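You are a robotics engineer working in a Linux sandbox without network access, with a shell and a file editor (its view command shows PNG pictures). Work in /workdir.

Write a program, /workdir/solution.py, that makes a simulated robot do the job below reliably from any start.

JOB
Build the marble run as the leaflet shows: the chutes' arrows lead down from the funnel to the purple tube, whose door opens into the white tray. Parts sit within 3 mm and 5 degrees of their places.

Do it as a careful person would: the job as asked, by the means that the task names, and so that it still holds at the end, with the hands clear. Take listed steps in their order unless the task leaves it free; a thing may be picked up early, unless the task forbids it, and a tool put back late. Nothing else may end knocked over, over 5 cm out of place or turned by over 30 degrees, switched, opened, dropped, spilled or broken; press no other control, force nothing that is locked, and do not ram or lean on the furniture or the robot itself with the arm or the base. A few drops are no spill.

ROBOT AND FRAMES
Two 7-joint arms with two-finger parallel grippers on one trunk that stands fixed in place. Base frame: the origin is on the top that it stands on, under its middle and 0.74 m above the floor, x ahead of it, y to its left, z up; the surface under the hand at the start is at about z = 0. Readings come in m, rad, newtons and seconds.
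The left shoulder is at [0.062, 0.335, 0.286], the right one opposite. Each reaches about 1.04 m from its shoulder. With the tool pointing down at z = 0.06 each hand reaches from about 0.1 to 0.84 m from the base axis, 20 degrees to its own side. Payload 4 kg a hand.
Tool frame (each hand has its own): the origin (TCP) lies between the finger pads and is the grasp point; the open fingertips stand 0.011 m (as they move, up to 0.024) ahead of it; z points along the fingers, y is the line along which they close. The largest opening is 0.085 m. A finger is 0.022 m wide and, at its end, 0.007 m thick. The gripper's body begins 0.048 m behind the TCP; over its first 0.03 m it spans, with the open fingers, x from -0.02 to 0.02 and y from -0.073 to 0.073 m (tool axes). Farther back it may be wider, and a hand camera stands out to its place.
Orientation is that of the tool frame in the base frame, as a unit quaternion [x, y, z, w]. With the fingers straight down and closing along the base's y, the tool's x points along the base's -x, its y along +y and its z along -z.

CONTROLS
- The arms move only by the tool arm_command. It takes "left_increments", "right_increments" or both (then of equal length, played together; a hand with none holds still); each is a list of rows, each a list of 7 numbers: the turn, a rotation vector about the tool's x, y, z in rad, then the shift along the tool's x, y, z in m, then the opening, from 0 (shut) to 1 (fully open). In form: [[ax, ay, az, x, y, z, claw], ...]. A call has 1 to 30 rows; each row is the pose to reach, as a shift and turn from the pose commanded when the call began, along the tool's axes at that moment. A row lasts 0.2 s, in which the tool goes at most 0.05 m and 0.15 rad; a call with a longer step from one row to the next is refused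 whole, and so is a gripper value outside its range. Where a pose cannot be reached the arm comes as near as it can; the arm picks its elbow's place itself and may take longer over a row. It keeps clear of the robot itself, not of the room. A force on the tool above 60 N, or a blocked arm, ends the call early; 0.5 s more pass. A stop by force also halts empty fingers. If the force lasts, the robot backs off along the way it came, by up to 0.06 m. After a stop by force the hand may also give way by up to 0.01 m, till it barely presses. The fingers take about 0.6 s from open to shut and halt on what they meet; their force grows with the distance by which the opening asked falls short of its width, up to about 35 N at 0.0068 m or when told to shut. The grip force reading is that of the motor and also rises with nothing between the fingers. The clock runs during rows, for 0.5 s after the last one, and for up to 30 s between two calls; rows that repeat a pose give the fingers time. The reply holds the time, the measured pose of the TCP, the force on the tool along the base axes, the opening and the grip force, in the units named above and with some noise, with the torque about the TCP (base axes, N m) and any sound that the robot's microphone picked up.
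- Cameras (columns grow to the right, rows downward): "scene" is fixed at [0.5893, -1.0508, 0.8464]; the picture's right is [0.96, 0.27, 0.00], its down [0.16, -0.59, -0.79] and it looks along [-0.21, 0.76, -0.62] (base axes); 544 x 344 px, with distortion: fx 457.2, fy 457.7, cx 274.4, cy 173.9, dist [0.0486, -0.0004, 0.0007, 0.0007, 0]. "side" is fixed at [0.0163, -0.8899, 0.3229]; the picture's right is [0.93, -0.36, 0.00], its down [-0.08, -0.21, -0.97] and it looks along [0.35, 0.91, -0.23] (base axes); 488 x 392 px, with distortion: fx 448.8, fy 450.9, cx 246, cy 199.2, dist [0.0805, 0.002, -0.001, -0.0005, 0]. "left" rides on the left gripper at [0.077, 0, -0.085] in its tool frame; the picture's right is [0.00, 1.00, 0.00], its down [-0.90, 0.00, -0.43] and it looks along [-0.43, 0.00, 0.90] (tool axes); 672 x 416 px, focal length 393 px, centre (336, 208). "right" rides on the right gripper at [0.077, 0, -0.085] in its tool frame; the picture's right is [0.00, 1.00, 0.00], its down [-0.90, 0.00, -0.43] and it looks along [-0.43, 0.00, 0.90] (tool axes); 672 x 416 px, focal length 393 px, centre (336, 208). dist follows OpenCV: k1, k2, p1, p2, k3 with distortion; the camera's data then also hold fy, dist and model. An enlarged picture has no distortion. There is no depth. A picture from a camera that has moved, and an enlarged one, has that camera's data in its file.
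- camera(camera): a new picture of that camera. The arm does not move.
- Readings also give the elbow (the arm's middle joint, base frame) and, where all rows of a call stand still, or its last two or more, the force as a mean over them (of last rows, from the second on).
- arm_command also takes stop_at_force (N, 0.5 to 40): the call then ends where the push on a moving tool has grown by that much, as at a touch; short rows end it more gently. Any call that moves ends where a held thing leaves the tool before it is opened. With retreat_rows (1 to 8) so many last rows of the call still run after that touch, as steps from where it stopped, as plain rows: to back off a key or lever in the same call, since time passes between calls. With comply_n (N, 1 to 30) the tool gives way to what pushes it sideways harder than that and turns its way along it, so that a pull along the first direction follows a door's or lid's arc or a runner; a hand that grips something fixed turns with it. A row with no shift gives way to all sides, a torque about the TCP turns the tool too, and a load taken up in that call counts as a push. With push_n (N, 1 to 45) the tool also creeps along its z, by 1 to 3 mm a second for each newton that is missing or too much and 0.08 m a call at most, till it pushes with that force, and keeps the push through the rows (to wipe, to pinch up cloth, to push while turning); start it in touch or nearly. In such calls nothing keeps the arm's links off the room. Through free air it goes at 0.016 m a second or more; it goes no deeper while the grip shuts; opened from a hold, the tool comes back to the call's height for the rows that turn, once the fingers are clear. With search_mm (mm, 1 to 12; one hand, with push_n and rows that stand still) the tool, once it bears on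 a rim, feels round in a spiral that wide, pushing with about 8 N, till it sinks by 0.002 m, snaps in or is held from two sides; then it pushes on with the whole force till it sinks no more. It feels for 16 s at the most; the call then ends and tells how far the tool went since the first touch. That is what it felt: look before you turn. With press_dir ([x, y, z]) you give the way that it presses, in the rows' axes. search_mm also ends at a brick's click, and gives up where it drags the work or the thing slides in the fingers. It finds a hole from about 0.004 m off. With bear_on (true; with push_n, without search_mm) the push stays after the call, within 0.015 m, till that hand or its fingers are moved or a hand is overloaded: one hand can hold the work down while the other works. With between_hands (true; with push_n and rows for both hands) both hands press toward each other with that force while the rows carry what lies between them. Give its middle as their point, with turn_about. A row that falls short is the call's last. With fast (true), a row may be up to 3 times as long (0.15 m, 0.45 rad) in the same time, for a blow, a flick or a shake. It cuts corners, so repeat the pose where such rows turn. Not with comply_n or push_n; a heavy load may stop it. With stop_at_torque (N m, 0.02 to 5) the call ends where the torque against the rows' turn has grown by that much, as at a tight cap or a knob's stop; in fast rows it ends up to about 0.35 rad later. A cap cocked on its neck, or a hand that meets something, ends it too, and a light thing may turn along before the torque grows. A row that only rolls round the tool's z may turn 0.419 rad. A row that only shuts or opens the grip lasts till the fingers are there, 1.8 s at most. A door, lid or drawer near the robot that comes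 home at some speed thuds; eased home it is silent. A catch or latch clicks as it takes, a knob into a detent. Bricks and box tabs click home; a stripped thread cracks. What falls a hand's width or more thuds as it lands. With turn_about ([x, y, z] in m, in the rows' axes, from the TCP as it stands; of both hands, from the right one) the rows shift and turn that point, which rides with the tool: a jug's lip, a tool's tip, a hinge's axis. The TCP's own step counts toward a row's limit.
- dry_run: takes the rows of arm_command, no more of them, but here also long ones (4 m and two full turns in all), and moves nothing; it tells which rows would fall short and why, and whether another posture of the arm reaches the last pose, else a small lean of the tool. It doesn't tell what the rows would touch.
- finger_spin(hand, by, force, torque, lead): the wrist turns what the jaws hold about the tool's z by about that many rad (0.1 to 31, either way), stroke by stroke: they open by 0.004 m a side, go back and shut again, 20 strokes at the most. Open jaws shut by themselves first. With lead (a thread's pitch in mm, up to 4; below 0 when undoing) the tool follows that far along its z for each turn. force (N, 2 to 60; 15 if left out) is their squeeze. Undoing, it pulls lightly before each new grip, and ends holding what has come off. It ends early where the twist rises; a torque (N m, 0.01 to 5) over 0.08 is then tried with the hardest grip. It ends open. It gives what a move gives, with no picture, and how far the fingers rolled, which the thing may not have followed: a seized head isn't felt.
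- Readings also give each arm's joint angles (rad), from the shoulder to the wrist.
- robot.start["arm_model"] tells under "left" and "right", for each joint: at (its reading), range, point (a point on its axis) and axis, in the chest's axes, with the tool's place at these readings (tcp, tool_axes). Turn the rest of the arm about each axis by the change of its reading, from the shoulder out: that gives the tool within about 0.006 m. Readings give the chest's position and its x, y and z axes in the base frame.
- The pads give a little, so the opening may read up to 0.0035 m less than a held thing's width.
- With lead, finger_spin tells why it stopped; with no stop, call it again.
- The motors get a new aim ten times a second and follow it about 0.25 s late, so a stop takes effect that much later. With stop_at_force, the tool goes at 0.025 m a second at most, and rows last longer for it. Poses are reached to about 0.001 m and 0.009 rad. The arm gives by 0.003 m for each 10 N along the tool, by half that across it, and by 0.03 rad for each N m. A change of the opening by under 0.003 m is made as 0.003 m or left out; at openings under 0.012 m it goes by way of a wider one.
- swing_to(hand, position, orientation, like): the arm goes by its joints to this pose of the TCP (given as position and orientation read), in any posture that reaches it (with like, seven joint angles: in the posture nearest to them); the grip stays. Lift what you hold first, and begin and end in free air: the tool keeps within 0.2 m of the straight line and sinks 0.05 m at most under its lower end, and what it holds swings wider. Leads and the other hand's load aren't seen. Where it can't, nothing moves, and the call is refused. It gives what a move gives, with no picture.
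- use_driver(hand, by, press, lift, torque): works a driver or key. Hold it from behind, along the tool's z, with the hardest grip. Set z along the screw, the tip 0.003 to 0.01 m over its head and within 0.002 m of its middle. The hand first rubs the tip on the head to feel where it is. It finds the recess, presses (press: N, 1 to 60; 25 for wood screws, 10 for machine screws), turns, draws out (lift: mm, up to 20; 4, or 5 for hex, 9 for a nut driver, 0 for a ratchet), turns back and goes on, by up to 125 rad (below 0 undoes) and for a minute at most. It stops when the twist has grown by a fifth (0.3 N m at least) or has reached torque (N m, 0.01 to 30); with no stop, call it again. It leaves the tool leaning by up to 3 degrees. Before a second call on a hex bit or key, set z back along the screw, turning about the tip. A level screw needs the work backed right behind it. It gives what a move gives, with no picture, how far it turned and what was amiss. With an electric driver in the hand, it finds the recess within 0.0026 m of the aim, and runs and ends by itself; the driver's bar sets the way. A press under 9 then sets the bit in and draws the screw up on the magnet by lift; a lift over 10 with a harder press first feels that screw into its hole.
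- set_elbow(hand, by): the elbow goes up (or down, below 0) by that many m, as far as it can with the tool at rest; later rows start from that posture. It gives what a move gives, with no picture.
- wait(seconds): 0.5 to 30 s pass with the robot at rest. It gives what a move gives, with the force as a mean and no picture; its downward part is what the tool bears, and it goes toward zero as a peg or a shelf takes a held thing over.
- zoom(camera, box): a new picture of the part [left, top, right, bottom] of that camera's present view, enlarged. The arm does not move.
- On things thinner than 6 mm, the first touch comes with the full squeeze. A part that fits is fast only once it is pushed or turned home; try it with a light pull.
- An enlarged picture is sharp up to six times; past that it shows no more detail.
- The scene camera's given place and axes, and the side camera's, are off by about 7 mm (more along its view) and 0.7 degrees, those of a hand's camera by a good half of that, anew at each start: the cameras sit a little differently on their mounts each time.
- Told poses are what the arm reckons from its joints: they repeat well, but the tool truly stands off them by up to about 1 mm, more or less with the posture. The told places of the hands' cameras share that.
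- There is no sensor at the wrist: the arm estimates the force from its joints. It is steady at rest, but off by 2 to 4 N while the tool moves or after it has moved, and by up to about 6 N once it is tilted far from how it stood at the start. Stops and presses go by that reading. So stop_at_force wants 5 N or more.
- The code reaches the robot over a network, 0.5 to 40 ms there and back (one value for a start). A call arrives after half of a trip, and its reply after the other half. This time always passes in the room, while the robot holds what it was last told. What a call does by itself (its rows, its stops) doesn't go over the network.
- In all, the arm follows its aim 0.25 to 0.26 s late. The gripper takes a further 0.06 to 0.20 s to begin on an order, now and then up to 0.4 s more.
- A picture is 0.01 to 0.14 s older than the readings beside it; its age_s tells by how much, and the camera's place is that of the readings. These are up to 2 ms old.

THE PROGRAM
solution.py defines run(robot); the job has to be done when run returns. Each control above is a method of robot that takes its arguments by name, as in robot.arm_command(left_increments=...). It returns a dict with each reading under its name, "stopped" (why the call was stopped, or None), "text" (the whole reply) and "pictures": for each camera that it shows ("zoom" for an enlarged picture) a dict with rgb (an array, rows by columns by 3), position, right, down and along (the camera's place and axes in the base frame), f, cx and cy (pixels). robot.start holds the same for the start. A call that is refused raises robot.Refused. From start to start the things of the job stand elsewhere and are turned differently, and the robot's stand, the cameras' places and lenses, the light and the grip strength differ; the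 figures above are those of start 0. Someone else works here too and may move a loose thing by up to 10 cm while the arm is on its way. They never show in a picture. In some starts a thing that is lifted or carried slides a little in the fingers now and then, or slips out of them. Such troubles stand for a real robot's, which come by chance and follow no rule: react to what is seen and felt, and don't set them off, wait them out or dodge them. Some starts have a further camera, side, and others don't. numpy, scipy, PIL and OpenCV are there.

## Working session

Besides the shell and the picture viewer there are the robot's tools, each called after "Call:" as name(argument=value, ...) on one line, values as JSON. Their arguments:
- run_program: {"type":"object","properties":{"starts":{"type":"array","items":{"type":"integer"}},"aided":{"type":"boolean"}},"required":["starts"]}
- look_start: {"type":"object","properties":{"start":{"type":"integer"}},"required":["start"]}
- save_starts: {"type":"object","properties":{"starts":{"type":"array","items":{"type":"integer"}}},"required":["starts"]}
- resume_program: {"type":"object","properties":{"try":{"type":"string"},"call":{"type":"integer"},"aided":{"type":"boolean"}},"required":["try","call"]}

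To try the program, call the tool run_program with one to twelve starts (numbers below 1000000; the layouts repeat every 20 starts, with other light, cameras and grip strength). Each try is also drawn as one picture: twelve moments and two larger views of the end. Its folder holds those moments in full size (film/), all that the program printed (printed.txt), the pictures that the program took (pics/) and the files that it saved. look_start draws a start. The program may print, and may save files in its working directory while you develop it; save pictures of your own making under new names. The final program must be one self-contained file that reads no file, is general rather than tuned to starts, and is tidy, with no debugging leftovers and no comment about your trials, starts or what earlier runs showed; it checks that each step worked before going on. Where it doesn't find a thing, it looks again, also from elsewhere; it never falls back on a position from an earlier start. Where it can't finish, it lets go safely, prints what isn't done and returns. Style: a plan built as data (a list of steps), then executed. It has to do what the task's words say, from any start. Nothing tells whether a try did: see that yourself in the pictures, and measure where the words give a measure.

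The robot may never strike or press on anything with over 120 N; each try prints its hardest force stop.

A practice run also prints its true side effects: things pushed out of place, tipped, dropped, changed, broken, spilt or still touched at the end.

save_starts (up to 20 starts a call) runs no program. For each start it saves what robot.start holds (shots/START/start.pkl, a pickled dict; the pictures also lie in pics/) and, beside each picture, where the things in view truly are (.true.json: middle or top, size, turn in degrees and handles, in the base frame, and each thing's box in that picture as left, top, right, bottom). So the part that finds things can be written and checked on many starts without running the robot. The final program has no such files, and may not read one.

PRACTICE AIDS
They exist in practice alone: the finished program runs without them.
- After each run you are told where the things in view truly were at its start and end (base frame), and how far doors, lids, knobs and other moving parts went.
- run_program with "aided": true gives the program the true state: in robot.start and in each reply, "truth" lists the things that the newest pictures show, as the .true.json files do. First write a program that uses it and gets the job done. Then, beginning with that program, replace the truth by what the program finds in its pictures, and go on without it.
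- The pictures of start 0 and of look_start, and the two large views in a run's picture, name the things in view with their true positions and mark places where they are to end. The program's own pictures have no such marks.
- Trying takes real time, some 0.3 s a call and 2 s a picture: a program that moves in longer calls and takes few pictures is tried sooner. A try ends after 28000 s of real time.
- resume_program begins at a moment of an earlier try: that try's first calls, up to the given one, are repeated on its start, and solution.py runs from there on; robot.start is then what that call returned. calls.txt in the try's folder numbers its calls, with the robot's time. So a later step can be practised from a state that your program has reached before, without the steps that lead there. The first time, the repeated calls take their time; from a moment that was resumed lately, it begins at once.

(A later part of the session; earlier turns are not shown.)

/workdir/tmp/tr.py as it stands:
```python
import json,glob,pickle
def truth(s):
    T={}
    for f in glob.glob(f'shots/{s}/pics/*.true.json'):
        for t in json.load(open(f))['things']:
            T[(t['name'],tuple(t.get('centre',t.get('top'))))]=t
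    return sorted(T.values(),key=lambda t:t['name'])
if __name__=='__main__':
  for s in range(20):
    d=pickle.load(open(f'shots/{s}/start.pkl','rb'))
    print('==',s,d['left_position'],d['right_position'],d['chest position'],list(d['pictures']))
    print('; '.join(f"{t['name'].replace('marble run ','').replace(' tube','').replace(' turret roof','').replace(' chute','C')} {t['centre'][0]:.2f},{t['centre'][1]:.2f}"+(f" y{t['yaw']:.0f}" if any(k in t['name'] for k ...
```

View /workdir/tmp/a.png

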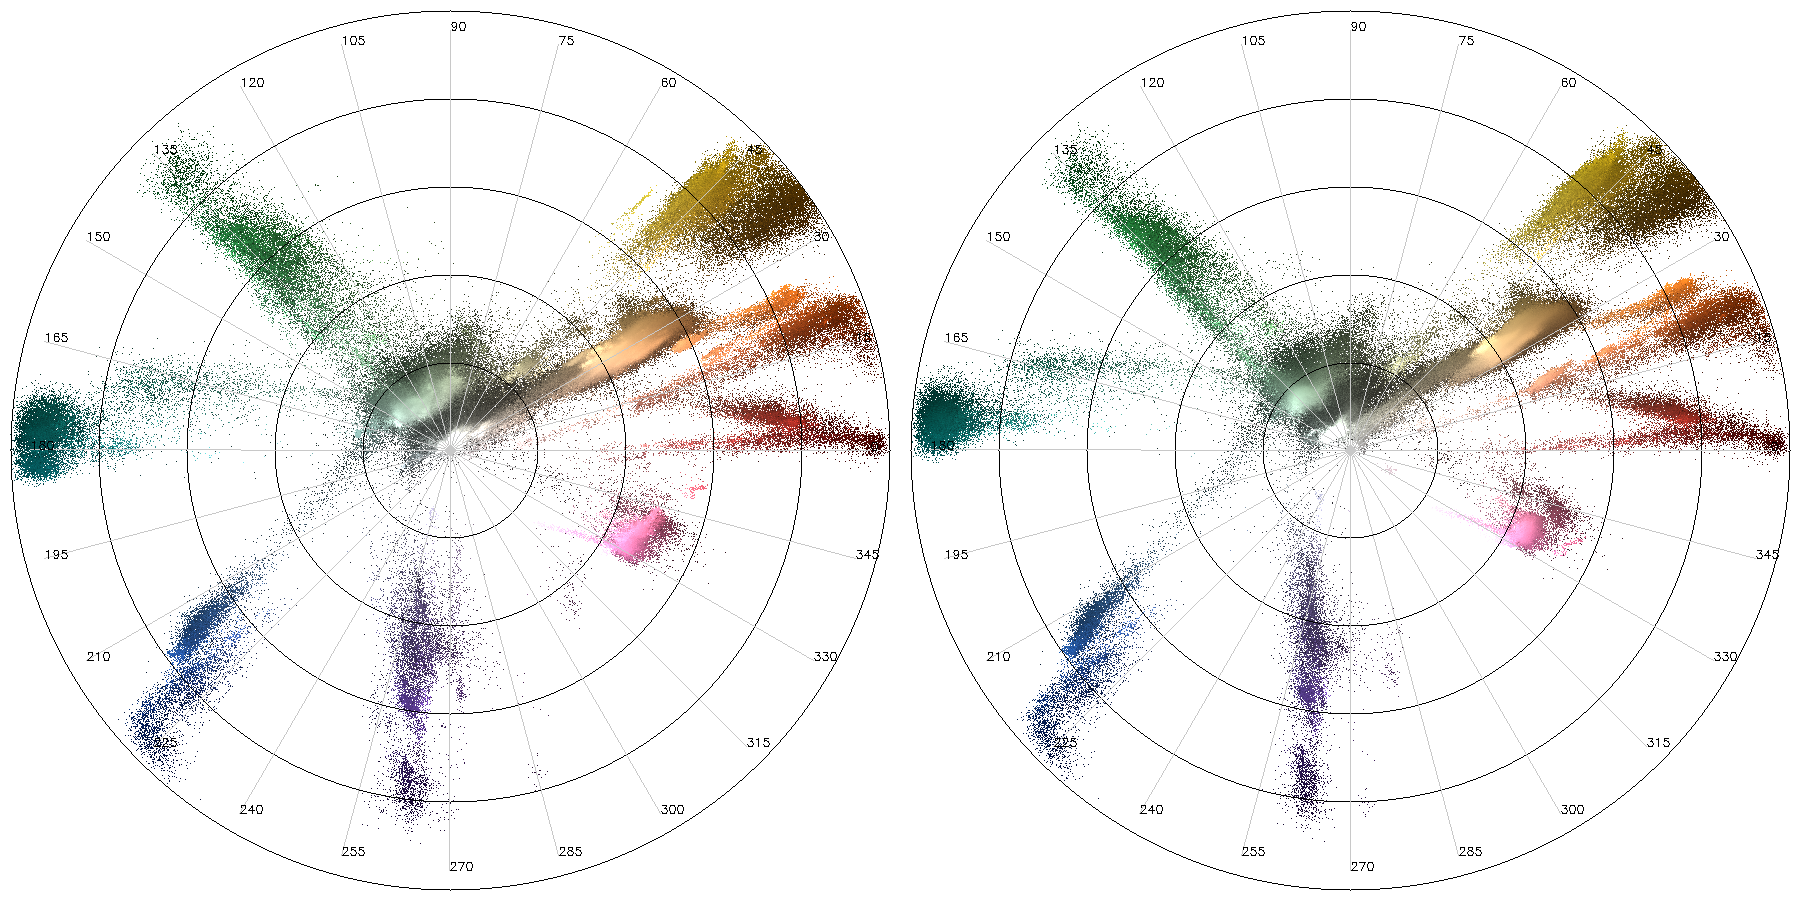

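```bash
cd /workdir; mkdir -p src; cat > src/a_geometry.py <<'E'
"""Builds the marble run of the leaflet with two arms and their hand cameras.

The leaflet's steps are the list PLAN. The program surveys the table, calibrates the hand
cameras on the base's sockets, and then does each step in a loop of look, act and check.
Poses are 4 x 4 matrices in the base frame. A part's origin is the middle of its spigot's foot,
its z points up and its x along its arrow or out of its door.
"""
import itertools
from collections import namedtuple

import cv2
import numpy as np
from scipy import ndimage
from scipy.optimize import least_squares
from scipy.spatial.transform import Rotation

# ---------------------------------------------------------------------------- the plan

# A chute spans two columns and its arrow runs from the first to the second. Left and right
# are as in the leaflet, where the tray is in front.
Step = namedtuple("Step", "kind level columns")
PLAN = [
    Step("purple tube", 0, ("tray",)),
    Step("yellow tube", 0, ("left",)),
    Step("yellow tube", 0, ("right",)),
    Step("green chute", 1, ("left", "tray")),
    Step("yellow tube", 1, ("right",)),
    Step("blue chute", 2, ("right", "left")),
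    Step("yellow tube", 2, ("tray",)),
    Step("orange chute", 3, ("tray", "right")),
    Step("yellow tube", 3, ("left",)),
    Step("pink roof", 4, ("right",)),
    Step("red chute", 4, ("left", "tray")),
    Step("pink roof", 5, ("tray",)),
    Step("teal funnel", 5, ("left",)),
]

MM = 0.001
SOCKETS = {"tray": (0.0, -0.0253), "left": (-0.055, 0.07), "right": (0.055, 0.07)}
PLATE_HALF = (0.085, 0.105)
PLATE_TOP = 0.016
SOCKET_TOP = 0.026
SPIGOT = 0.008
LEVEL = 0.036
SPAN = 0.11

# ---------------------------------------------------------------------------- geometry

X, Y, Z = np.eye(3)


def turn(axis, angle):
    return Rotation.from_rotvec(np.asarray(axis, float) * angle).as_matrix()


def pose(rotation=np.eye(3), place=(0, 0, 0)):
    result = np.eye(4)
    result[:3, :3], result[:3, 3] = rotation, place
    return result


def inverse(frame):
    return pose(frame[:3, :3].T, -frame[:3, :3].T @ frame[:3, 3])


def apply(frame, points):
    return np.asarray(points, float) @ frame[:3, :3].T + frame[:3, 3]


def shifted(frame, by):
    return pose(frame[:3, :3], frame[:3, 3] + by)


def about(point, rotation):
    return pose(rotation, point - rotation @ point)


def rotation_vector(frame):
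    return Rotation.from_matrix(frame[:3, :3]).as_rotvec()


def heading(vector):
    return np.arctan2(vector[1], vector[0])


def wrap(angle):
    return (angle + np.pi) % (2 * np.pi) - np.pi


def length(vectors):
    return np.linalg.norm(vectors, axis=-1)


def unit(vectors):
    return vectors / np.maximum(length(vectors), 1e-12)[..., None]


def angle_between(a, b):
    return float(np.arccos(np.clip(unit(a) @ unit(b), -1, 1)))


def circle(radius, z, count):
    angles = np.linspace(0, 2 * np.pi, count, endpoint=False)
    return np.stack([radius * np.cos(angles), radius * np.sin(angles), np.full(count, z)], 1)


def grid(*axes):
    return np.stack(np.meshgrid(*axes, indexing="ij"), -1)


def box_distance(points, low, high):
    beyond = np.maximum(np.asarray(low) - points, points - np.asarray(high))
    return length(np.maximum(beyond, 0)) + np.minimum(beyond.max(-1), 0)


def segment_distance(points, start, end):
    along = np.subtract(end, start)
    share = np.clip((points - start) @ along / (along @ along), 0, 1)
    return length(points - start - share[..., None] * along)


E
cat > src/b_shapes.py <<'E'
# ---------------------------------------------------------------------------- the parts' shapes

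class Shape:
    """Turned bodies on upright axes, and boxes. Profiles are (z, radius); all is given in mm."""

    def __init__(self, outer, inner, rims, axes=((0, 0),), lines=(), boxes=()):
        self.outer, self.inner, self.rims = (np.array(v, float) * MM for v in (outer, inner, rims))
        self.axes = np.array([(x, y, 0) for x, y in axes], float) * MM
        self.lines = np.array(lines, float).reshape(-1, 2, 3) * MM
        self.boxes = np.array(boxes, float).reshape(-1, 2, 3) * MM
        self.height, self.radius = self.outer.max(0)
        self.middle = Z * self.height / 2
        hull = np.vstack([circle(r, z, 24) for z, r in self.outer])
        pieces = [hull[hull[:, 2] < SPIGOT], hull[hull[:, 2] >= SPIGOT]]
        self.pieces = [piece + axis for piece in pieces if len(piece) for axis in self.axes]
        self.pieces += [grid(*box.T).reshape(-1, 3) for box in self.boxes]
        self.corners = np.vstack(self.pieces)
        self.reach = length(self.corners - self.middle).max()

    def solid(self, points, grow=-0.3 * MM):
        z = points[..., 2]
        level = (z > self.outer[0, 0] - grow) & (z < self.height + grow)
        outer = np.interp(z, *self.outer.T) + grow
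        inner = np.interp(z, *self.inner.T) - grow
        result = np.zeros(z.shape, bool)
        for axis in self.axes:
            radius = np.hypot(points[..., 0] - axis[0], points[..., 1] - axis[1])
            result |= level & (radius < outer) & (radius > inner)
        for low, high in self.boxes:
            result |= ((points > low - grow) & (points < high + grow)).all(-1)
        return result

    def distance(self, points):
        """Distance from the shape with its turned bodies taken as full cylinders."""
        result = [box_distance(points, *box) for box in self.boxes]
        for axis in self.axes:
            flat = np.stack([length((points - axis)[..., :2]), points[..., 2]], -1)
            result.append(box_distance(flat, (-1, 0), (self.radius, self.height)))
        return np.min(result, 0)

    def edges(self, eye):
        """Points and tangents of the creases and of the outline as seen from the eye."""
        points, tangents, lines = [], [], list(self.lines)
        for axis in self.axes:
            for z, radius in self.rims:
                ring = circle(radius, z, max(8, int(radius / 0.25 / MM)))
                points.append(ring + axis)
                tangents.append(unit(np.cross(Z, ring)))
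            away = eye - axis
            for (z0, r0), (z1, r1) in zip(self.outer, self.outer[1:]):
                if z1 - z0 < 6 * MM:
                    continue
                cosine = (r0 + (r1 - r0) / (z1 - z0) * (away[2] - z0)) / (length(away[:2]) + 1e-9)
                for side in (-1, 1) if abs(cosine) < 1 else ():
                    out = turn(Z, heading(away) + side * np.arccos(cosine)) @ X
                    lines.append((axis + out * r0 + Z * z0, axis + out * r1 + Z * z1))
        for start, end in lines:
            count = int(np.clip(length(end - start) / 1.5 / MM, 4, 30))
            points.append(np.linspace(start, end, count + 2)[1:-1])
            tangents.append(np.tile(unit(end - start), (count, 1)))
        return np.vstack(points), np.vstack(tangents)


FOOT = [(0, 13.7), (1, 14.7), (7.99, 14.7), (8, 18)]
BARREL = dict(outer=FOOT + [(43.5, 18), (44, 17.5)],
              inner=[(0, 11), (8, 11), (12, 15.1), (43.2, 15.1), (44, 15.9)],
              rims=[(43.6, 17.9), (43.8, 15.6), (8, 18), (0.8, 14.6), (0, 11)])
TUBE = Shape(**BARREL)
CHUTE = Shape(**BARREL, axes=[(-55, 0), (55, 0)],
              lines=[[(-40, y, z + 3.3), (40, y, z - 3.3)] for y in (-13, 13) for z in (11.5, 29.5)],
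              boxes=[[(-40, -13, 12), (40, 13, 13)], [(-42, -13, 15), (42, -11, 26)],
                     [(-42, 11, 15), (42, 13, 26)]])
ROOF = Shape(outer=FOOT + [(19, 18), (37.3, 1.5), (38, 0.2)], inner=[(0, -1), (38, -1)],
             rims=[(19, 18), (8, 18), (0.8, 14.6)])
FUNNEL = Shape(outer=FOOT + [(12, 18), (26, 28.5), (38, 28.5)],
               inner=[(0, 11), (10, 11), (28, 26), (38, 26)],
               rims=[(38, 28.5), (38, 26), (26, 28.5), (8, 18), (0.8, 14.6), (0, 11)])
BASE = Shape(outer=[(16, 20.5), (26, 19.5)], inner=[(16, 15.1), (26, 15.6)],
             rims=[(26, 19.5), (26, 15.6)], axes=np.array(list(SOCKETS.values())) / MM,
             boxes=[[(-85, -105, 0), (85, 105, 16)], [(-41, -101, 16), (41, -97, 30)],
                    [(-41, -101, 16), (-37, -31, 30)], [(37, -101, 16), (41, -31, 30)],
                    [(-41, -35, 16), (-22, -31, 30)], [(22, -35, 16), (41, -31, 30)]])
SHAPES = {"tube": TUBE, "chute": CHUTE, "roof": ROOF, "funnel": FUNNEL, "base": BASE}


class Body:
    """A thing of the kit, where it is believed to be."""

    def __init__(self, kind, frame):
        self.kind, self.pose = kind, frame
        self.colour, self.form = kind.split()
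        self.shape = SHAPES[self.form]

    @property
    def middle(self):
        return apply(self.pose, self.shape.middle)

    @property
    def lean(self):
        return angle_between(self.pose[:3, 2], Z)

    def moved(self, change):
        return Body(self.kind, change @ self.pose)

    def distance(self, points):
        return self.shape.distance(apply(inverse(self.pose), points))

    def hides(self, points, eye, grow=-0.3 * MM):
        back = inverse(self.pose)
        points, eye = apply(back, points), apply(back, eye)
        rays = eye - points
        rays[np.abs(rays) < 1e-9] = 1e-9
        corners = self.shape.corners
        ends = (np.stack([corners.min(0) - grow, corners.max(0) + grow])[:, None] - points) / rays
        enter = np.maximum(ends.min(0).max(1), MM / length(rays))
        leave = np.minimum(ends.max(0).min(1), 1)
        crossing = np.flatnonzero(enter < leave)
        shares = np.linspace(enter[crossing], leave[crossing], 70)[..., None]
        result = np.zeros(len(points), bool)
        result[crossing] = self.shape.solid(points[crossing] + shares * rays[crossing], grow).any(0)
        return result


E
cat > src/c_vision.py <<'E'
# ---------------------------------------------------------------------------- pictures

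CAMERA = pose(np.column_stack([Y, turn(Y, -0.4445) @ -X, turn(Y, -0.4445) @ Z]), (0.0768, 0, -0.0848))
TABLE_TINT = np.array([0.83, 1.0, 0.86], np.float32)
# Ranges of hue in degrees and of saturation, after the picture is balanced on the table.
COLOURS = {
    "yellow": [(39, 60, 0.58, 1), (32, 60, 0.78, 1)],
    "orange": [(12, 29, 0.68, 1), (12, 23, 0.4, 1)],
    "red": [(352, 371, 0.4, 1)],
    "pink": [(312, 351, 0.22, 0.72)],
    "purple": [(245, 295, 0.18, 1)],
    "blue": [(200, 240, 0.35, 1)],
    "teal": [(157, 196, 0.45, 1)],
    "green": [(115, 152, 0.36, 1)],
    "wooden": [(24, 42, 0.3, 0.68)],
    "table": [(65, 175, 0.07, 0.32)],
}


def gripper_boxes(opening):
    """The fingers, their links, the gripper's body and what is mounted on it, in tool axes."""
    half = opening / 2
    tip = 0.0245 - 0.0135 * (opening / 0.085) ** 3
    finger = [((-0.011, half, tip - 0.038), (0.011, half + 0.0075, tip)),
              ((-0.008, half, tip - 0.040), (0.008, half + 0.015, tip - 0.007)),
              ((-0.014, half, tip - 0.062), (0.014, half + 0.032, tip - 0.040)),
              ((-0.020, 0.0, -0.085), (0.020, max(half + 0.032, 0.064), tip - 0.058))]
    boxes = [np.array(box) for box in finger]
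    boxes += [np.sort(box * (1, -1, 1), 0) for box in boxes]
    return boxes + [np.array(box) for box in (((-0.038, -0.062, -0.15), (0.038, 0.062, -0.078)),
                                              ((0.03, -0.025, -0.135), (0.105, 0.025, -0.07)),
                                              ((-0.075, -0.025, -0.145), (-0.03, 0.025, -0.095)),
                                              ((-0.046, -0.046, -0.31), (0.075, 0.046, -0.14)))]


class Shot:
    """A picture of a hand camera, with the camera's corrected pose."""

    def __init__(self, picture, mount=np.eye(4), gains=1.0, opening=0.085):
        axes = Rotation.from_matrix(np.column_stack([picture[k] for k in ("right", "down", "along")]))
        self.told = pose(axes.as_matrix(), picture["position"])
        self.focal = float(picture["f"])
        self.centre = np.array([picture["cx"], picture["cy"]]) - 0.5
        self.rgb = cv2.GaussianBlur(picture["rgb"].astype(np.float32) * np.float32(gains), (0, 0), 0.8)
        self.size = self.rgb.shape[:2]
        self.hsv = cv2.cvtColor(self.rgb, cv2.COLOR_RGB2HSV)
        self.opening, self.masks = opening, {}
        self.remount(mount)

    def remount(self, mount):
        self.pose = self.told @ mount
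        self.eye = self.pose[:3, 3]
        self.tool = self.told @ inverse(CAMERA)
        fingers = [grid(*(box + [[-0.002], [0.002]]).T).reshape(-1, 3) for box in gripper_boxes(self.opening)[:7]]
        self.clear = ~self.fill([apply(self.tool, f) for f in fingers[:3] + fingers[4:]])

    def project(self, points):
        local = (points - self.eye) @ self.pose[:3, :3]
        return self.centre + self.focal * local[..., :2] / np.maximum(local[..., 2:], 0.005)

    def rays(self, pixels):
        flat = (np.asarray(pixels, float) - self.centre) / self.focal
        return unit(np.concatenate([flat, np.ones_like(flat[..., :1])], -1)) @ self.pose[:3, :3].T

    def on_level(self, pixels, z):
        rays = self.rays(pixels)
        return self.eye + rays * (z - self.eye[2]) / np.minimum(rays[..., 2:], -0.01)

    def scale(self, point):
        """Pixels per metre at that point."""
        return self.focal / max((point - self.eye) @ self.pose[:3, 2], 0.02)

    def fill(self, pieces):
        mask = np.zeros(self.size, np.uint8)
        for piece in pieces:
            outline = np.clip(self.project(piece) * 8, -1e5, 1e5).round().astype(np.int32)
            cv2.fillConvexPoly(mask, cv2.convexHull(outline), 1, shift=3)
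        return mask > 0

    def silhouette(self, body):
        pieces = body.shape.pieces
        if body.form == "chute":
            pieces = pieces[:4] + [CHUTE.lines.reshape(-1, 3)]
        return self.fill([apply(body.pose, piece) for piece in pieces])

    def mask(self, colour):
        if colour not in self.masks:
            hue, saturation, value = np.moveaxis(self.hsv, -1, 0)
            found = np.zeros(self.size, bool)
            for h0, h1, s0, s1 in COLOURS[colour]:
                found |= ((hue - h0) % 360 <= h1 - h0) & (saturation >= s0) & (saturation <= s1)
            self.masks[colour] = found & (value > 35 if colour == "table" else saturation * value > 9)
        return self.masks[colour]

    def sees(self, points):
        return lookup(self.clear, self.project(points), False)


def lookup(image, pixels, outside=0):
    column, row = np.moveaxis(np.rint(pixels).astype(int), -1, 0)
    inside = (column >= 0) & (column < image.shape[1]) & (row >= 0) & (row < image.shape[0])
    return np.where(inside, image[row * inside, column * inside], outside)


def sample(image, pixels):
    return cv2.remap(image, np.ascontiguousarray(pixels, np.float32), None, cv2.INTER_LINEAR,
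                     borderMode=cv2.BORDER_REPLICATE)


def disc(radius):
    return cv2.getStructuringElement(cv2.MORPH_ELLIPSE, (2 * int(radius) + 1,) * 2)


# ---------------------------------------------------------------------------- fitting shapes to pictures

Fit = namedtuple("Fit", "body support")


def freedom(shifts=(), turns=()):
    """The ways in which a pose may be off, each as long as it may be off."""
    return np.array([[*v, 0, 0, 0] for v in shifts] + [[0, 0, 0, *v] for v in turns], float)


def visible_edges(shot, body, others):
    points, tangents = body.shape.edges(apply(inverse(body.pose), shot.eye))
    points, tangents = apply(body.pose, points), tangents @ body.pose[:3, :3].T
    keep = shot.sees(points) & ~body.hides(points, shot.eye)
    for other in others:
        keep[keep] = ~other.hides(points[keep], shot.eye, 0.5 * MM)
    points, tangents = points[keep], tangents[keep]
    pixels = shot.project(points)
    along = unit(shot.project(points + tangents * 1e-4) - pixels)
    return points, pixels, along[:, ::-1] * (1, -1)


def flow(shot, points, pivot, ways):
    """How the points move in the picture for each of the ways."""
    motion = ways[:, None, :3] + np.cross(ways[:, None, 3:], points - pivot)
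    return (shot.project(points + 0.01 * motion) - shot.project(points)) * 100


def displaced(body, twist):
    return body.moved(shifted(about(body.middle, turn(twist[3:], 1)), twist[:3]))


def edge_field(shot, colour):
    """Edges of that colour as complex numbers: strength up to 1, and twice the direction."""
    across, down = (cv2.Sobel(shot.rgb, cv2.CV_32F, i, 1 - i) / 8 for i in (1, 0))
    xx, yy, xy = (across * across).sum(2), (down * down).sum(2), (across * down).sum(2)
    field = np.dstack([xx - yy, 2 * xy]) / (xx + yy + (2 + 0.04 * shot.hsv[..., 2]) ** 2)[..., None]
    return field * cv2.dilate(shot.mask(colour).astype(np.uint8), disc(3 if colour != "wooden" else 12))[..., None]


def search(shot, body, ways, others):
    """The pose within the ways whose edges best lie on the picture's, from coarse to fine."""
    points, pixels, normals = visible_edges(shot, body, others)
    if len(points) < 20:
        return body
    field = edge_field(shot, body.colour)
    motion = flow(shot, points, body.middle, ways)
    direction = np.conj((normals @ (1, 1j)) ** 2)
    spans = length(motion).mean(1)
    finest = max(1.0, 0.35 * MM * shot.scale(body.middle))
    blur = max(finest, spans.max() / 8)
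    dice = np.random.default_rng(0)
    trials = np.vstack([np.zeros(len(ways)), dice.uniform(-1, 1, (250 * len(ways), len(ways)))])
    for _ in range(5):
        soft = cv2.GaussianBlur(field, (0, 0), blur) @ np.array([1, 1j], np.complex64)
        scores = (lookup(soft, pixels + np.tensordot(trials, motion, 1)) * direction).real.sum(1)
        best = trials[np.argsort(-scores)[:10]]
        scatter = dice.normal(size=(20 * len(ways), 10, len(ways))) * np.minimum(blur / spans, 0.4)
        trials = np.clip(np.vstack([best, *(best + scatter * 0.8)]), -1.1, 1.1)
        blur = max(finest, blur * 0.55)
    return displaced(body, best[0] @ ways)


def refine(shot, body, ways, others):
    """Least squares on the nearest edges. The support is the share of edges that were found."""
    support = 0.0
    for _ in range(3):
        points, pixels, normals = visible_edges(shot, body, others)
        if len(points) < 20:
            return Fit(body, 0.0)
        slack = max(1.2, 0.4 * MM * shot.scale(body.middle))
        offsets = np.linspace(-2.5, 2.5, 31) * slack
        lines = pixels[:, None] + offsets[:, None] * normals[:, None]
        slope = sum(sign * sample(shot.rgb, lines + (sign * 0.8 * normals + aside * normals[:, ::-1] * (1, -1))[:, None])
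                    for sign in (-1, 1) for aside in (-1.5, 0, 1.5))
        strength = length(slope) / 3 / (4 + 0.06 * lookup(shot.hsv[..., 2], pixels))[:, None]
        before, here, after = strength[:, :-2], strength[:, 1:-1], strength[:, 2:]
        peaks = here * (here >= before) * (here > after)
        at = (np.arange(len(points)), np.argmax(peaks * np.exp(-(offsets[1:-1] / slack) ** 2 / 3), 1))
        bend = np.minimum(before[at] - 2 * here[at] + after[at], -1e-6)
        miss = offsets[1:-1][at[1]] + np.clip((before[at] - after[at]) / bend, -1, 1) * slack / 12
        trust = peaks[at] ** 2 / (peaks[at] ** 2 + 1.5)
        slopes = (flow(shot, points, body.middle, ways) * normals).sum(2).T
        change = np.zeros(len(ways))
        for _ in range(6):
            weights = trust / (1 + ((miss - slopes @ change) / (0.5 * slack)) ** 2) / slack ** 2
            change = np.linalg.solve((slopes.T * weights) @ slopes + 8 * np.eye(len(ways)),
                                     (slopes.T * weights) @ miss)
        body = displaced(body, change @ ways)
        support = np.mean((peaks[at] > 0.55) & (np.abs(miss - slopes @ change) < slack))
    return Fit(body, float(support))


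def fit(shot, body, ways, others=()):
    return refine(shot, search(shot, body, ways, others), ways, others)


E
cat > tmp/dv.py <<'E'
import glob,json,sys,time,pickle
sys.path.insert(0,'/workdir/tmp')
for _f in sorted(glob.glob('/workdir/src/[a-y]_*.py')): exec(compile(open(_f).read(),_f,'exec'))
from tr import truth
np.set_printoptions(precision=2,suppress=True,linewidth=170)
def pic(f):
    c=json.load(open(f[:-3]+'json'));c['rgb']=cv2.imread(f)[...,::-1];return c
KIND={'marble run base':'wooden base','purple exit tube':'purple tube','pink turret roof':'pink roof'}
def tbodies(s):
    out=[]
    for t in truth(s%20):
        k=KIND.get(t['name'],t['name'])
        if k.split()[-1] in SHAPES: out.append(Body(k,pose(turn(Z,np.radians(t['yaw'])),[*t['centre'][:2],0])))
    return out
def draw(shot,bodies,others=(),up=2,crop=True,size=400):
    im=cv2.resize(np.clip(shot.rgb[...,::-1]*1.3,0,255).astype(np.uint8),None,fx=up,fy=up,interpolation=cv2.INTER_CUBIC);al=[]
    for b in bodies:
        _,px,_=visible_edges(shot,b,others);al.append(px)
        for p in (px+.5)*up-.5: cv2.circle(im,tuple((p*8).round().astype(int)),6,(255,255,255) if b.form!='base' else (0,0,255),-1,cv2.LINE_AA,3)
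    if crop and al and len(np.vstack(al)):
        px=np.vstack(al)*up;c=(px.min(0)+px.max(0))/2;h=int((px.max(0)-px.min(0)).max()*1.15)+10
        im=cv2.getRectSubPix(im,(h,h),tuple(map(float,c)))
    if crop: im=cv2.resize(im,(size,size),interpolation=cv2.INTER_AREA)
    return im
def sheet(ims,cols,out='/workdir/tmp/a.png'):
    ims=list(ims)
    while len(ims)%cols: ims.append(ims[0]*0)
    cv2.imwrite(out,np.vstack([np.hstack(ims[i:i+cols]) for i in range(0,len(ims),cols)]))
E
cat > tmp/cal.py <<'E'
from dv import *
SHAPES['socket']=Shape(outer=BASE.outer/MM,inner=BASE.inner/MM,rims=BASE.rims/MM)
ims=[];ALL=[]
for s in range(10):
    zs=sorted(glob.glob(f'runs/006_start{s}/pics/*zoom.png'))
    b=[b for b in tbodies(s) if b.form=='base'][0]
    for h,fs in(('L',zs[:5]),('R',zs[5:])):
        obs=[];sup=[]
        for f in fs:
            sh=Shot(pic(f));t=time.time()
            r=fit(sh,b,freedom([X*.014,Y*.014,Z*.008],[Z*.05]));sup.append(r.support)
            for k,a in enumerate(BASE.axes):
                so=Body('wooden socket',r.body.pose@pose(place=a))
                if sh.sees(apply(so.pose,circle(.02,.026,20))).mean()<.8: continue
                q=fit(sh,so,freedom([X*.002,Y*.002]))
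                obs.append((sh.told,sh.focal,sh.centre,k,sh.project(apply(q.body.pose,Z*.026))))
                if s in(0,4) and h=='L' and k==0: ims.append(draw(sh,[q.body],up=4,size=330))
        ALL.append((s,h,b.pose,obs,sup))
pickle.dump(ALL,open('tmp/cal.pkl','wb'));sheet(ims,5);print(time.time()-t)
E
cat > tmp/cal2.py <<'E'
from dv import *
for s,h,B,obs,sup in pickle.load(open('tmp/cal.pkl','rb')):
    def res(x):
        M=pose(turn(x[3:6],1),x[:3]);Bp=B@pose(turn(Z,x[8]),[x[6],x[7],x[9]]);out=[]
        for told,f,c,k,px in obs:
            l=apply(inverse(told@M),apply(Bp,BASE.axes[k]*(1+x[10])+Z*.026));out+=list((l[:2]-(px-c)/f*l[2])/MM)
        return np.r_[out,x[9]*PZ,x[10]*PS]
    PZ,PS=1e6,1e6
    r=least_squares(res,np.zeros(11));x=r.x
    PZ,PS=1e6,0
    r2=least_squares(res,np.zeros(11))
    print(s,h,len(obs),'mount',x[:6]*1e3,'base',x[6:9]*1e3,'rms %.3f max %.2f'%(np.sqrt(np.mean(r.fun**2)),abs(r.fun).max()),'scale %.4f rms %.3f'%(r2.x[10],np.sqrt(np.mean(r2.fun**2))),'sup %.2f'%min(sup))
E
export PYTHONPATH=tmp; time python3 tmp/cal.py; python3 tmp/cal2.py
```

```text
Traceback (most recent call last):
  File "/workdir/tmp/cal.py", line 1, in <module>
    from dv import *
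  File "/workdir/tmp/dv.py", line 3, in <module>
    for _f in sorted(glob.glob('/workdir/src/[a-y]_*.py')): exec(compile(open(_f).read(),_f,'exec'))
                                                            ~~~~^^^^^^^^^^^^^^^^^^^^^^^^^^^^^^^^^^^^
  File "/workdir/src/a_geometry.py", line 11, in <module>
    import cv2
ModuleNotFoundError: No module named 'cv2'

real	0m0.056s
user	0m0.048s
sys	0m0.003s
Traceback (most recent call last):
  File "/workdir/tmp/cal2.py", line 1, in <module>
    from dv import *
  File "/workdir/tmp/dv.py", line 3, in <module>
    for _f in sorted(glob.glob('/workdir/src/[a-y]_*.py')): exec(compile(open(_f).read(),_f,'exec'))
                                                            ~~~~^^^^^^^^^^^^^^^^^^^^^^^^^^^^^^^^^^^^
  File "/workdir/src/a_geometry.py", line 11, in <module>
    import cv2
ModuleNotFoundError: No module named 'cv2'
```

View /workdir/tmp/a.png

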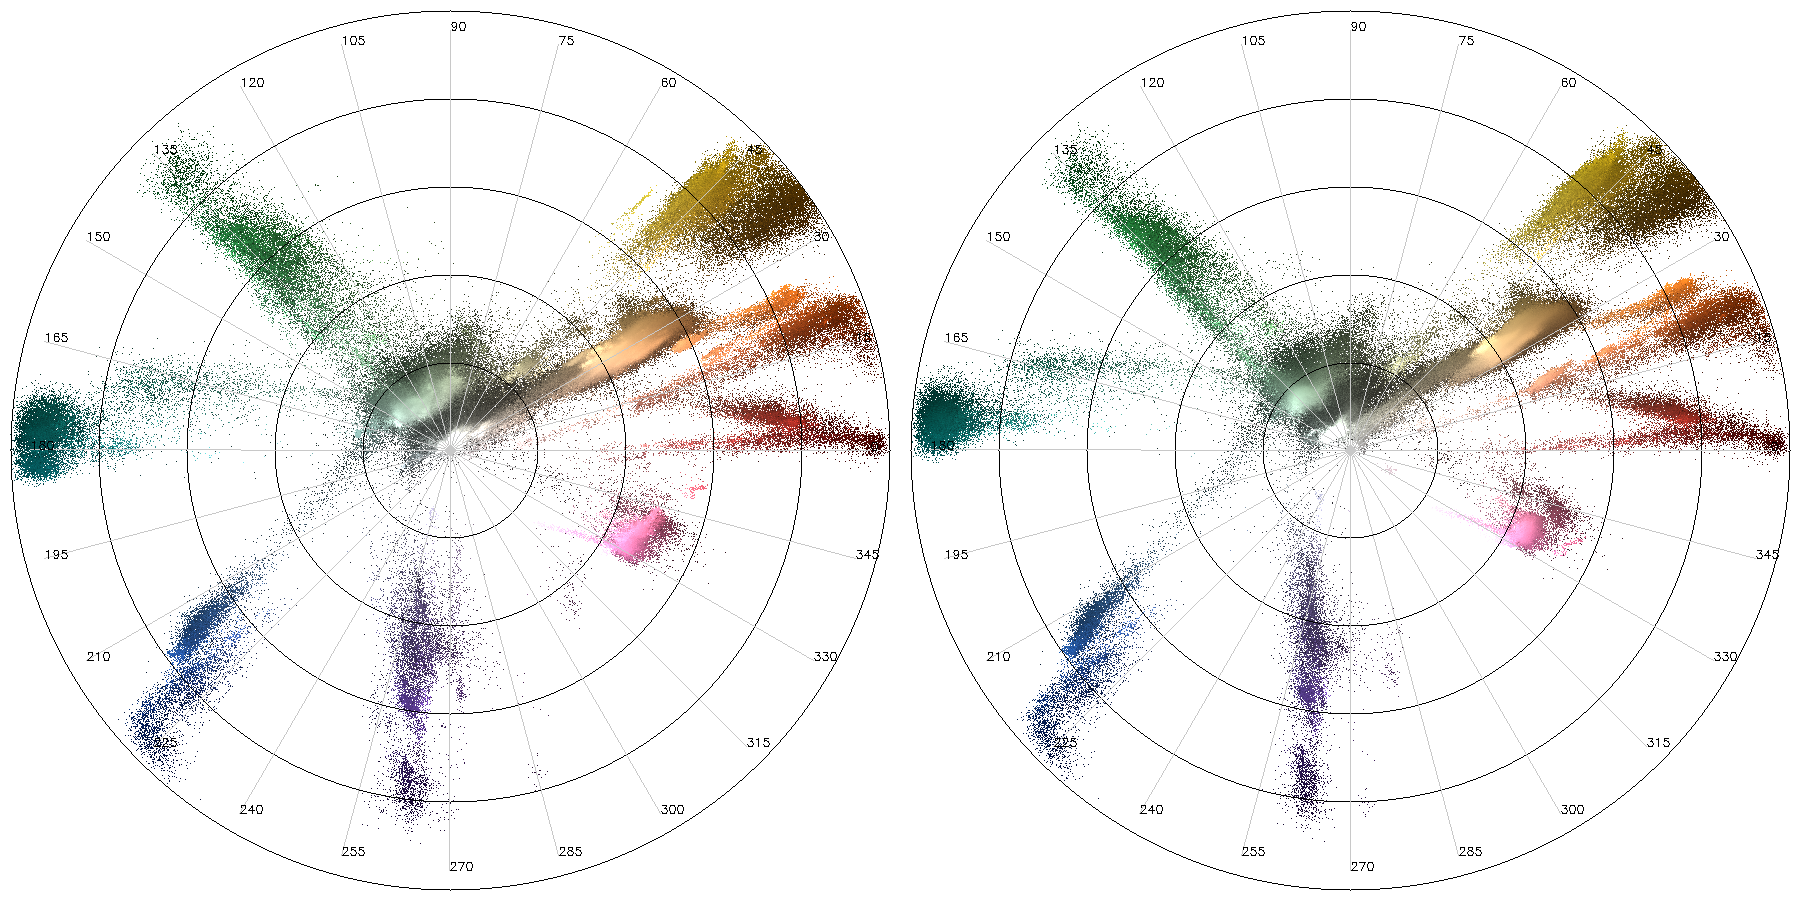

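```bash
cd /workdir; ls; ls src tmp dev runs; cat src/a_geometry.py src/b_shapes.py
```

```text
dev
pics
runs
shots
solution.py
src
start0
tmp
dev:
lib0.py

runs:
002_start0
003_start0
004_start0
005_start0
006_start0
006_start1
006_start2
006_start3
006_start4
006_start5
006_start6
006_start7
006_start8
006_start9

src:
a_geometry.py
b_shapes.py
c_vision.py

tmp:
a.png
b.png
cal.py
cal2.py
col.py
dv.py
grid.py
kin0.py
m_scene0.png
m_scene1.png
mont.py
swingchk.py
tr.py
"""Builds the marble run of the leaflet with two arms and their hand cameras.

The leaflet's steps are the list PLAN. The program surveys the table, calibrates the hand
cameras on the base's sockets, and then does each step in a loop of look, act and check.
Poses are 4 x 4 matrices in the base frame. A part's origin is the middle of its spigot's foot,
its z points up and its x along its arrow or out of its door.
"""
import itertools
from collections import namedtuple

import cv2
import numpy as np
from scipy import ndimage
from scipy.optimize import least_squares
from scipy.spatial.transform import Rotation

# ---------------------------------------------------------------------------- the plan

# A chute spans two columns and its arrow runs from the first to the second. Left and right
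# are as in the leaflet, where the tray is in front.
Step = namedtuple("Step", "kind level columns")
PLAN = [
    Step("purple tube", 0, ("tray",)),
    Step("yellow tube", 0, ("left",)),
    Step("yellow tube", 0, ("right",)),
    Step("green chute", 1, ("left", "tray")),
    Step("yellow tube", 1, ("right",)),
    Step("blue chute", 2, ("right", "left")),
    Step("yellow tube", 2, ("tray",)),
    Step("orange chute", 3, ("tray", "right")),
    Step("yellow tube", 3, ("left",)),
    Step("pink roof", 4, ("right",)),
    Step("red chute", 4, ("left", "tray")),
    Step("pink roof", 5, ("tray",)),
    Step("teal funnel", 5, ("left",)),
]

MM = 0.001
SOCKETS = {"tray": (0.0, -0.0253), "left": (-0.055, 0.07), "right": (0.055, 0.07)}
PLATE_HALF = (0.085, 0.105)
PLATE_TOP = 0.016
SOCKET_TOP = 0.026
SPIGOT = 0.008
LEVEL = 0.036
SPAN = 0.11

# ---------------------------------------------------------------------------- geometry

X, Y, Z = np.eye(3)


def turn(axis, angle):
    return Rotation.from_rotvec(np.asarray(axis, float) * angle).as_matrix()


def pose(rotation=np.eye(3), place=(0, 0, 0)):
    result = np.eye(4)
    result[:3, :3], result[:3, 3] = rotation, place
    return result


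def inverse(frame):
    return pose(frame[:3, :3].T, -frame[:3, :3].T @ frame[:3, 3])


def apply(frame, points):
    return np.asarray(points, float) @ frame[:3, :3].T + frame[:3, 3]


def shifted(frame, by):
    return pose(frame[:3, :3], frame[:3, 3] + by)


def about(point, rotation):
    return pose(rotation, point - rotation @ point)


def rotation_vector(frame):
    return Rotation.from_matrix(frame[:3, :3]).as_rotvec()


def heading(vector):
    return np.arctan2(vector[1], vector[0])


def wrap(angle):
    return (angle + np.pi) % (2 * np.pi) - np.pi


def length(vectors):
    return np.linalg.norm(vectors, axis=-1)


def unit(vectors):
    return vectors / np.maximum(length(vectors), 1e-12)[..., None]


def angle_between(a, b):
    return float(np.arccos(np.clip(unit(a) @ unit(b), -1, 1)))


def circle(radius, z, count):
    angles = np.linspace(0, 2 * np.pi, count, endpoint=False)
    return np.stack([radius * np.cos(angles), radius * np.sin(angles), np.full(count, z)], 1)


def grid(*axes):
    return np.stack(np.meshgrid(*axes, indexing="ij"), -1)


def box_distance(points, low, high):
    beyond = np.maximum(np.asarray(low) - points, points - np.asarray(high))
    return length(np.maximum(beyond, 0)) + np.minimum(beyond.max(-1), 0)


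def segment_distance(points, start, end):
    along = np.subtract(end, start)
    share = np.clip((points - start) @ along / (along @ along), 0, 1)
    return length(points - start - share[..., None] * along)


# ---------------------------------------------------------------------------- the parts' shapes

class Shape:
    """Turned bodies on upright axes, and boxes. Profiles are (z, radius); all is given in mm."""

    def __init__(self, outer, inner, rims, axes=((0, 0),), lines=(), boxes=()):
        self.outer, self.inner, self.rims = (np.array(v, float) * MM for v in (outer, inner, rims))
        self.axes = np.array([(x, y, 0) for x, y in axes], float) * MM
        self.lines = np.array(lines, float).reshape(-1, 2, 3) * MM
        self.boxes = np.array(boxes, float).reshape(-1, 2, 3) * MM
        self.height, self.radius = self.outer.max(0)
        self.middle = Z * self.height / 2
        hull = np.vstack([circle(r, z, 24) for z, r in self.outer])
        pieces = [hull[hull[:, 2] < SPIGOT], hull[hull[:, 2] >= SPIGOT]]
        self.pieces = [piece + axis for piece in pieces if len(piece) for axis in self.axes]
        self.pieces += [grid(*box.T).reshape(-1, 3) for box in self.boxes]
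        self.corners = np.vstack(self.pieces)
        self.reach = length(self.corners - self.middle).max()

    def solid(self, points, grow=-0.3 * MM):
        z = points[..., 2]
        level = (z > self.outer[0, 0] - grow) & (z < self.height + grow)
        outer = np.interp(z, *self.outer.T) + grow
        inner = np.interp(z, *self.inner.T) - grow
        result = np.zeros(z.shape, bool)
        for axis in self.axes:
            radius = np.hypot(points[..., 0] - axis[0], points[..., 1] - axis[1])
            result |= level & (radius < outer) & (radius > inner)
        for low, high in self.boxes:
            result |= ((points > low - grow) & (points < high + grow)).all(-1)
        return result

    def distance(self, points):
        """Distance from the shape with its turned bodies taken as full cylinders."""
        result = [box_distance(points, *box) for box in self.boxes]
        for axis in self.axes:
            flat = np.stack([length((points - axis)[..., :2]), points[..., 2]], -1)
            result.append(box_distance(flat, (-1, 0), (self.radius, self.height)))
        return np.min(result, 0)

    def edges(self, eye):
        """Points and tangents of the creases and of the outline as seen from the eye."""
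        points, tangents, lines = [], [], list(self.lines)
        for axis in self.axes:
            for z, radius in self.rims:
                ring = circle(radius, z, max(8, int(radius / 0.25 / MM)))
                points.append(ring + axis)
                tangents.append(unit(np.cross(Z, ring)))
            away = eye - axis
            for (z0, r0), (z1, r1) in zip(self.outer, self.outer[1:]):
                if z1 - z0 < 6 * MM:
                    continue
                cosine = (r0 + (r1 - r0) / (z1 - z0) * (away[2] - z0)) / (length(away[:2]) + 1e-9)
                for side in (-1, 1) if abs(cosine) < 1 else ():
                    out = turn(Z, heading(away) + side * np.arccos(cosine)) @ X
                    lines.append((axis + out * r0 + Z * z0, axis + out * r1 + Z * z1))
        for start, end in lines:
            count = int(np.clip(length(end - start) / 1.5 / MM, 4, 30))
            points.append(np.linspace(start, end, count + 2)[1:-1])
            tangents.append(np.tile(unit(end - start), (count, 1)))
        return np.vstack(points), np.vstack(tangents)


FOOT = [(0, 13.7), (1, 14.7), (7.99, 14.7), (8, 18)]
BARREL = dict(outer=FOOT + [(43.5, 18), (44, 17.5)],
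              inner=[(0, 11), (8, 11), (12, 15.1), (43.2, 15.1), (44, 15.9)],
              rims=[(43.6, 17.9), (43.8, 15.6), (8, 18), (0.8, 14.6), (0, 11)])
TUBE = Shape(**BARREL)
CHUTE = Shape(**BARREL, axes=[(-55, 0), (55, 0)],
              lines=[[(-40, y, z + 3.3), (40, y, z - 3.3)] for y in (-13, 13) for z in (11.5, 29.5)],
              boxes=[[(-40, -13, 12), (40, 13, 13)], [(-42, -13, 15), (42, -11, 26)],
                     [(-42, 11, 15), (42, 13, 26)]])
ROOF = Shape(outer=FOOT + [(19, 18), (37.3, 1.5), (38, 0.2)], inner=[(0, -1), (38, -1)],
             rims=[(19, 18), (8, 18), (0.8, 14.6)])
FUNNEL = Shape(outer=FOOT + [(12, 18), (26, 28.5), (38, 28.5)],
               inner=[(0, 11), (10, 11), (28, 26), (38, 26)],
               rims=[(38, 28.5), (38, 26), (26, 28.5), (8, 18), (0.8, 14.6), (0, 11)])
BASE = Shape(outer=[(16, 20.5), (26, 19.5)], inner=[(16, 15.1), (26, 15.6)],
             rims=[(26, 19.5), (26, 15.6)], axes=np.array(list(SOCKETS.values())) / MM,
             boxes=[[(-85, -105, 0), (85, 105, 16)], [(-41, -101, 16), (41, -97, 30)],
                    [(-41, -101, 16), (-37, -31, 30)], [(37, -101, 16), (41, -31, 30)],
                    [(-41, -35, 16), (-22, -31, 30)], [(22, -35, 16), (41, -31, 30)]])
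SHAPES = {"tube": TUBE, "chute": CHUTE, "roof": ROOF, "funnel": FUNNEL, "base": BASE}


class Body:
    """A thing of the kit, where it is believed to be."""

    def __init__(self, kind, frame):
        self.kind, self.pose = kind, frame
        self.colour, self.form = kind.split()
        self.shape = SHAPES[self.form]

    @property
    def middle(self):
        return apply(self.pose, self.shape.middle)

    @property
    def lean(self):
        return angle_between(self.pose[:3, 2], Z)

    def moved(self, change):
        return Body(self.kind, change @ self.pose)

    def distance(self, points):
        return self.shape.distance(apply(inverse(self.pose), points))

    def hides(self, points, eye, grow=-0.3 * MM):
        back = inverse(self.pose)
        points, eye = apply(back, points), apply(back, eye)
        rays = eye - points
        rays[np.abs(rays) < 1e-9] = 1e-9
        corners = self.shape.corners
        ends = (np.stack([corners.min(0) - grow, corners.max(0) + grow])[:, None] - points) / rays
        enter = np.maximum(ends.min(0).max(1), MM / length(rays))
        leave = np.minimum(ends.max(0).min(1), 1)
        crossing = np.flatnonzero(enter < leave)
        shares = np.linspace(enter[crossing], leave[crossing], 70)[..., None]
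        result = np.zeros(len(points), bool)
        result[crossing] = self.shape.solid(points[crossing] + shares * rays[crossing], grow).any(0)
        return result
```

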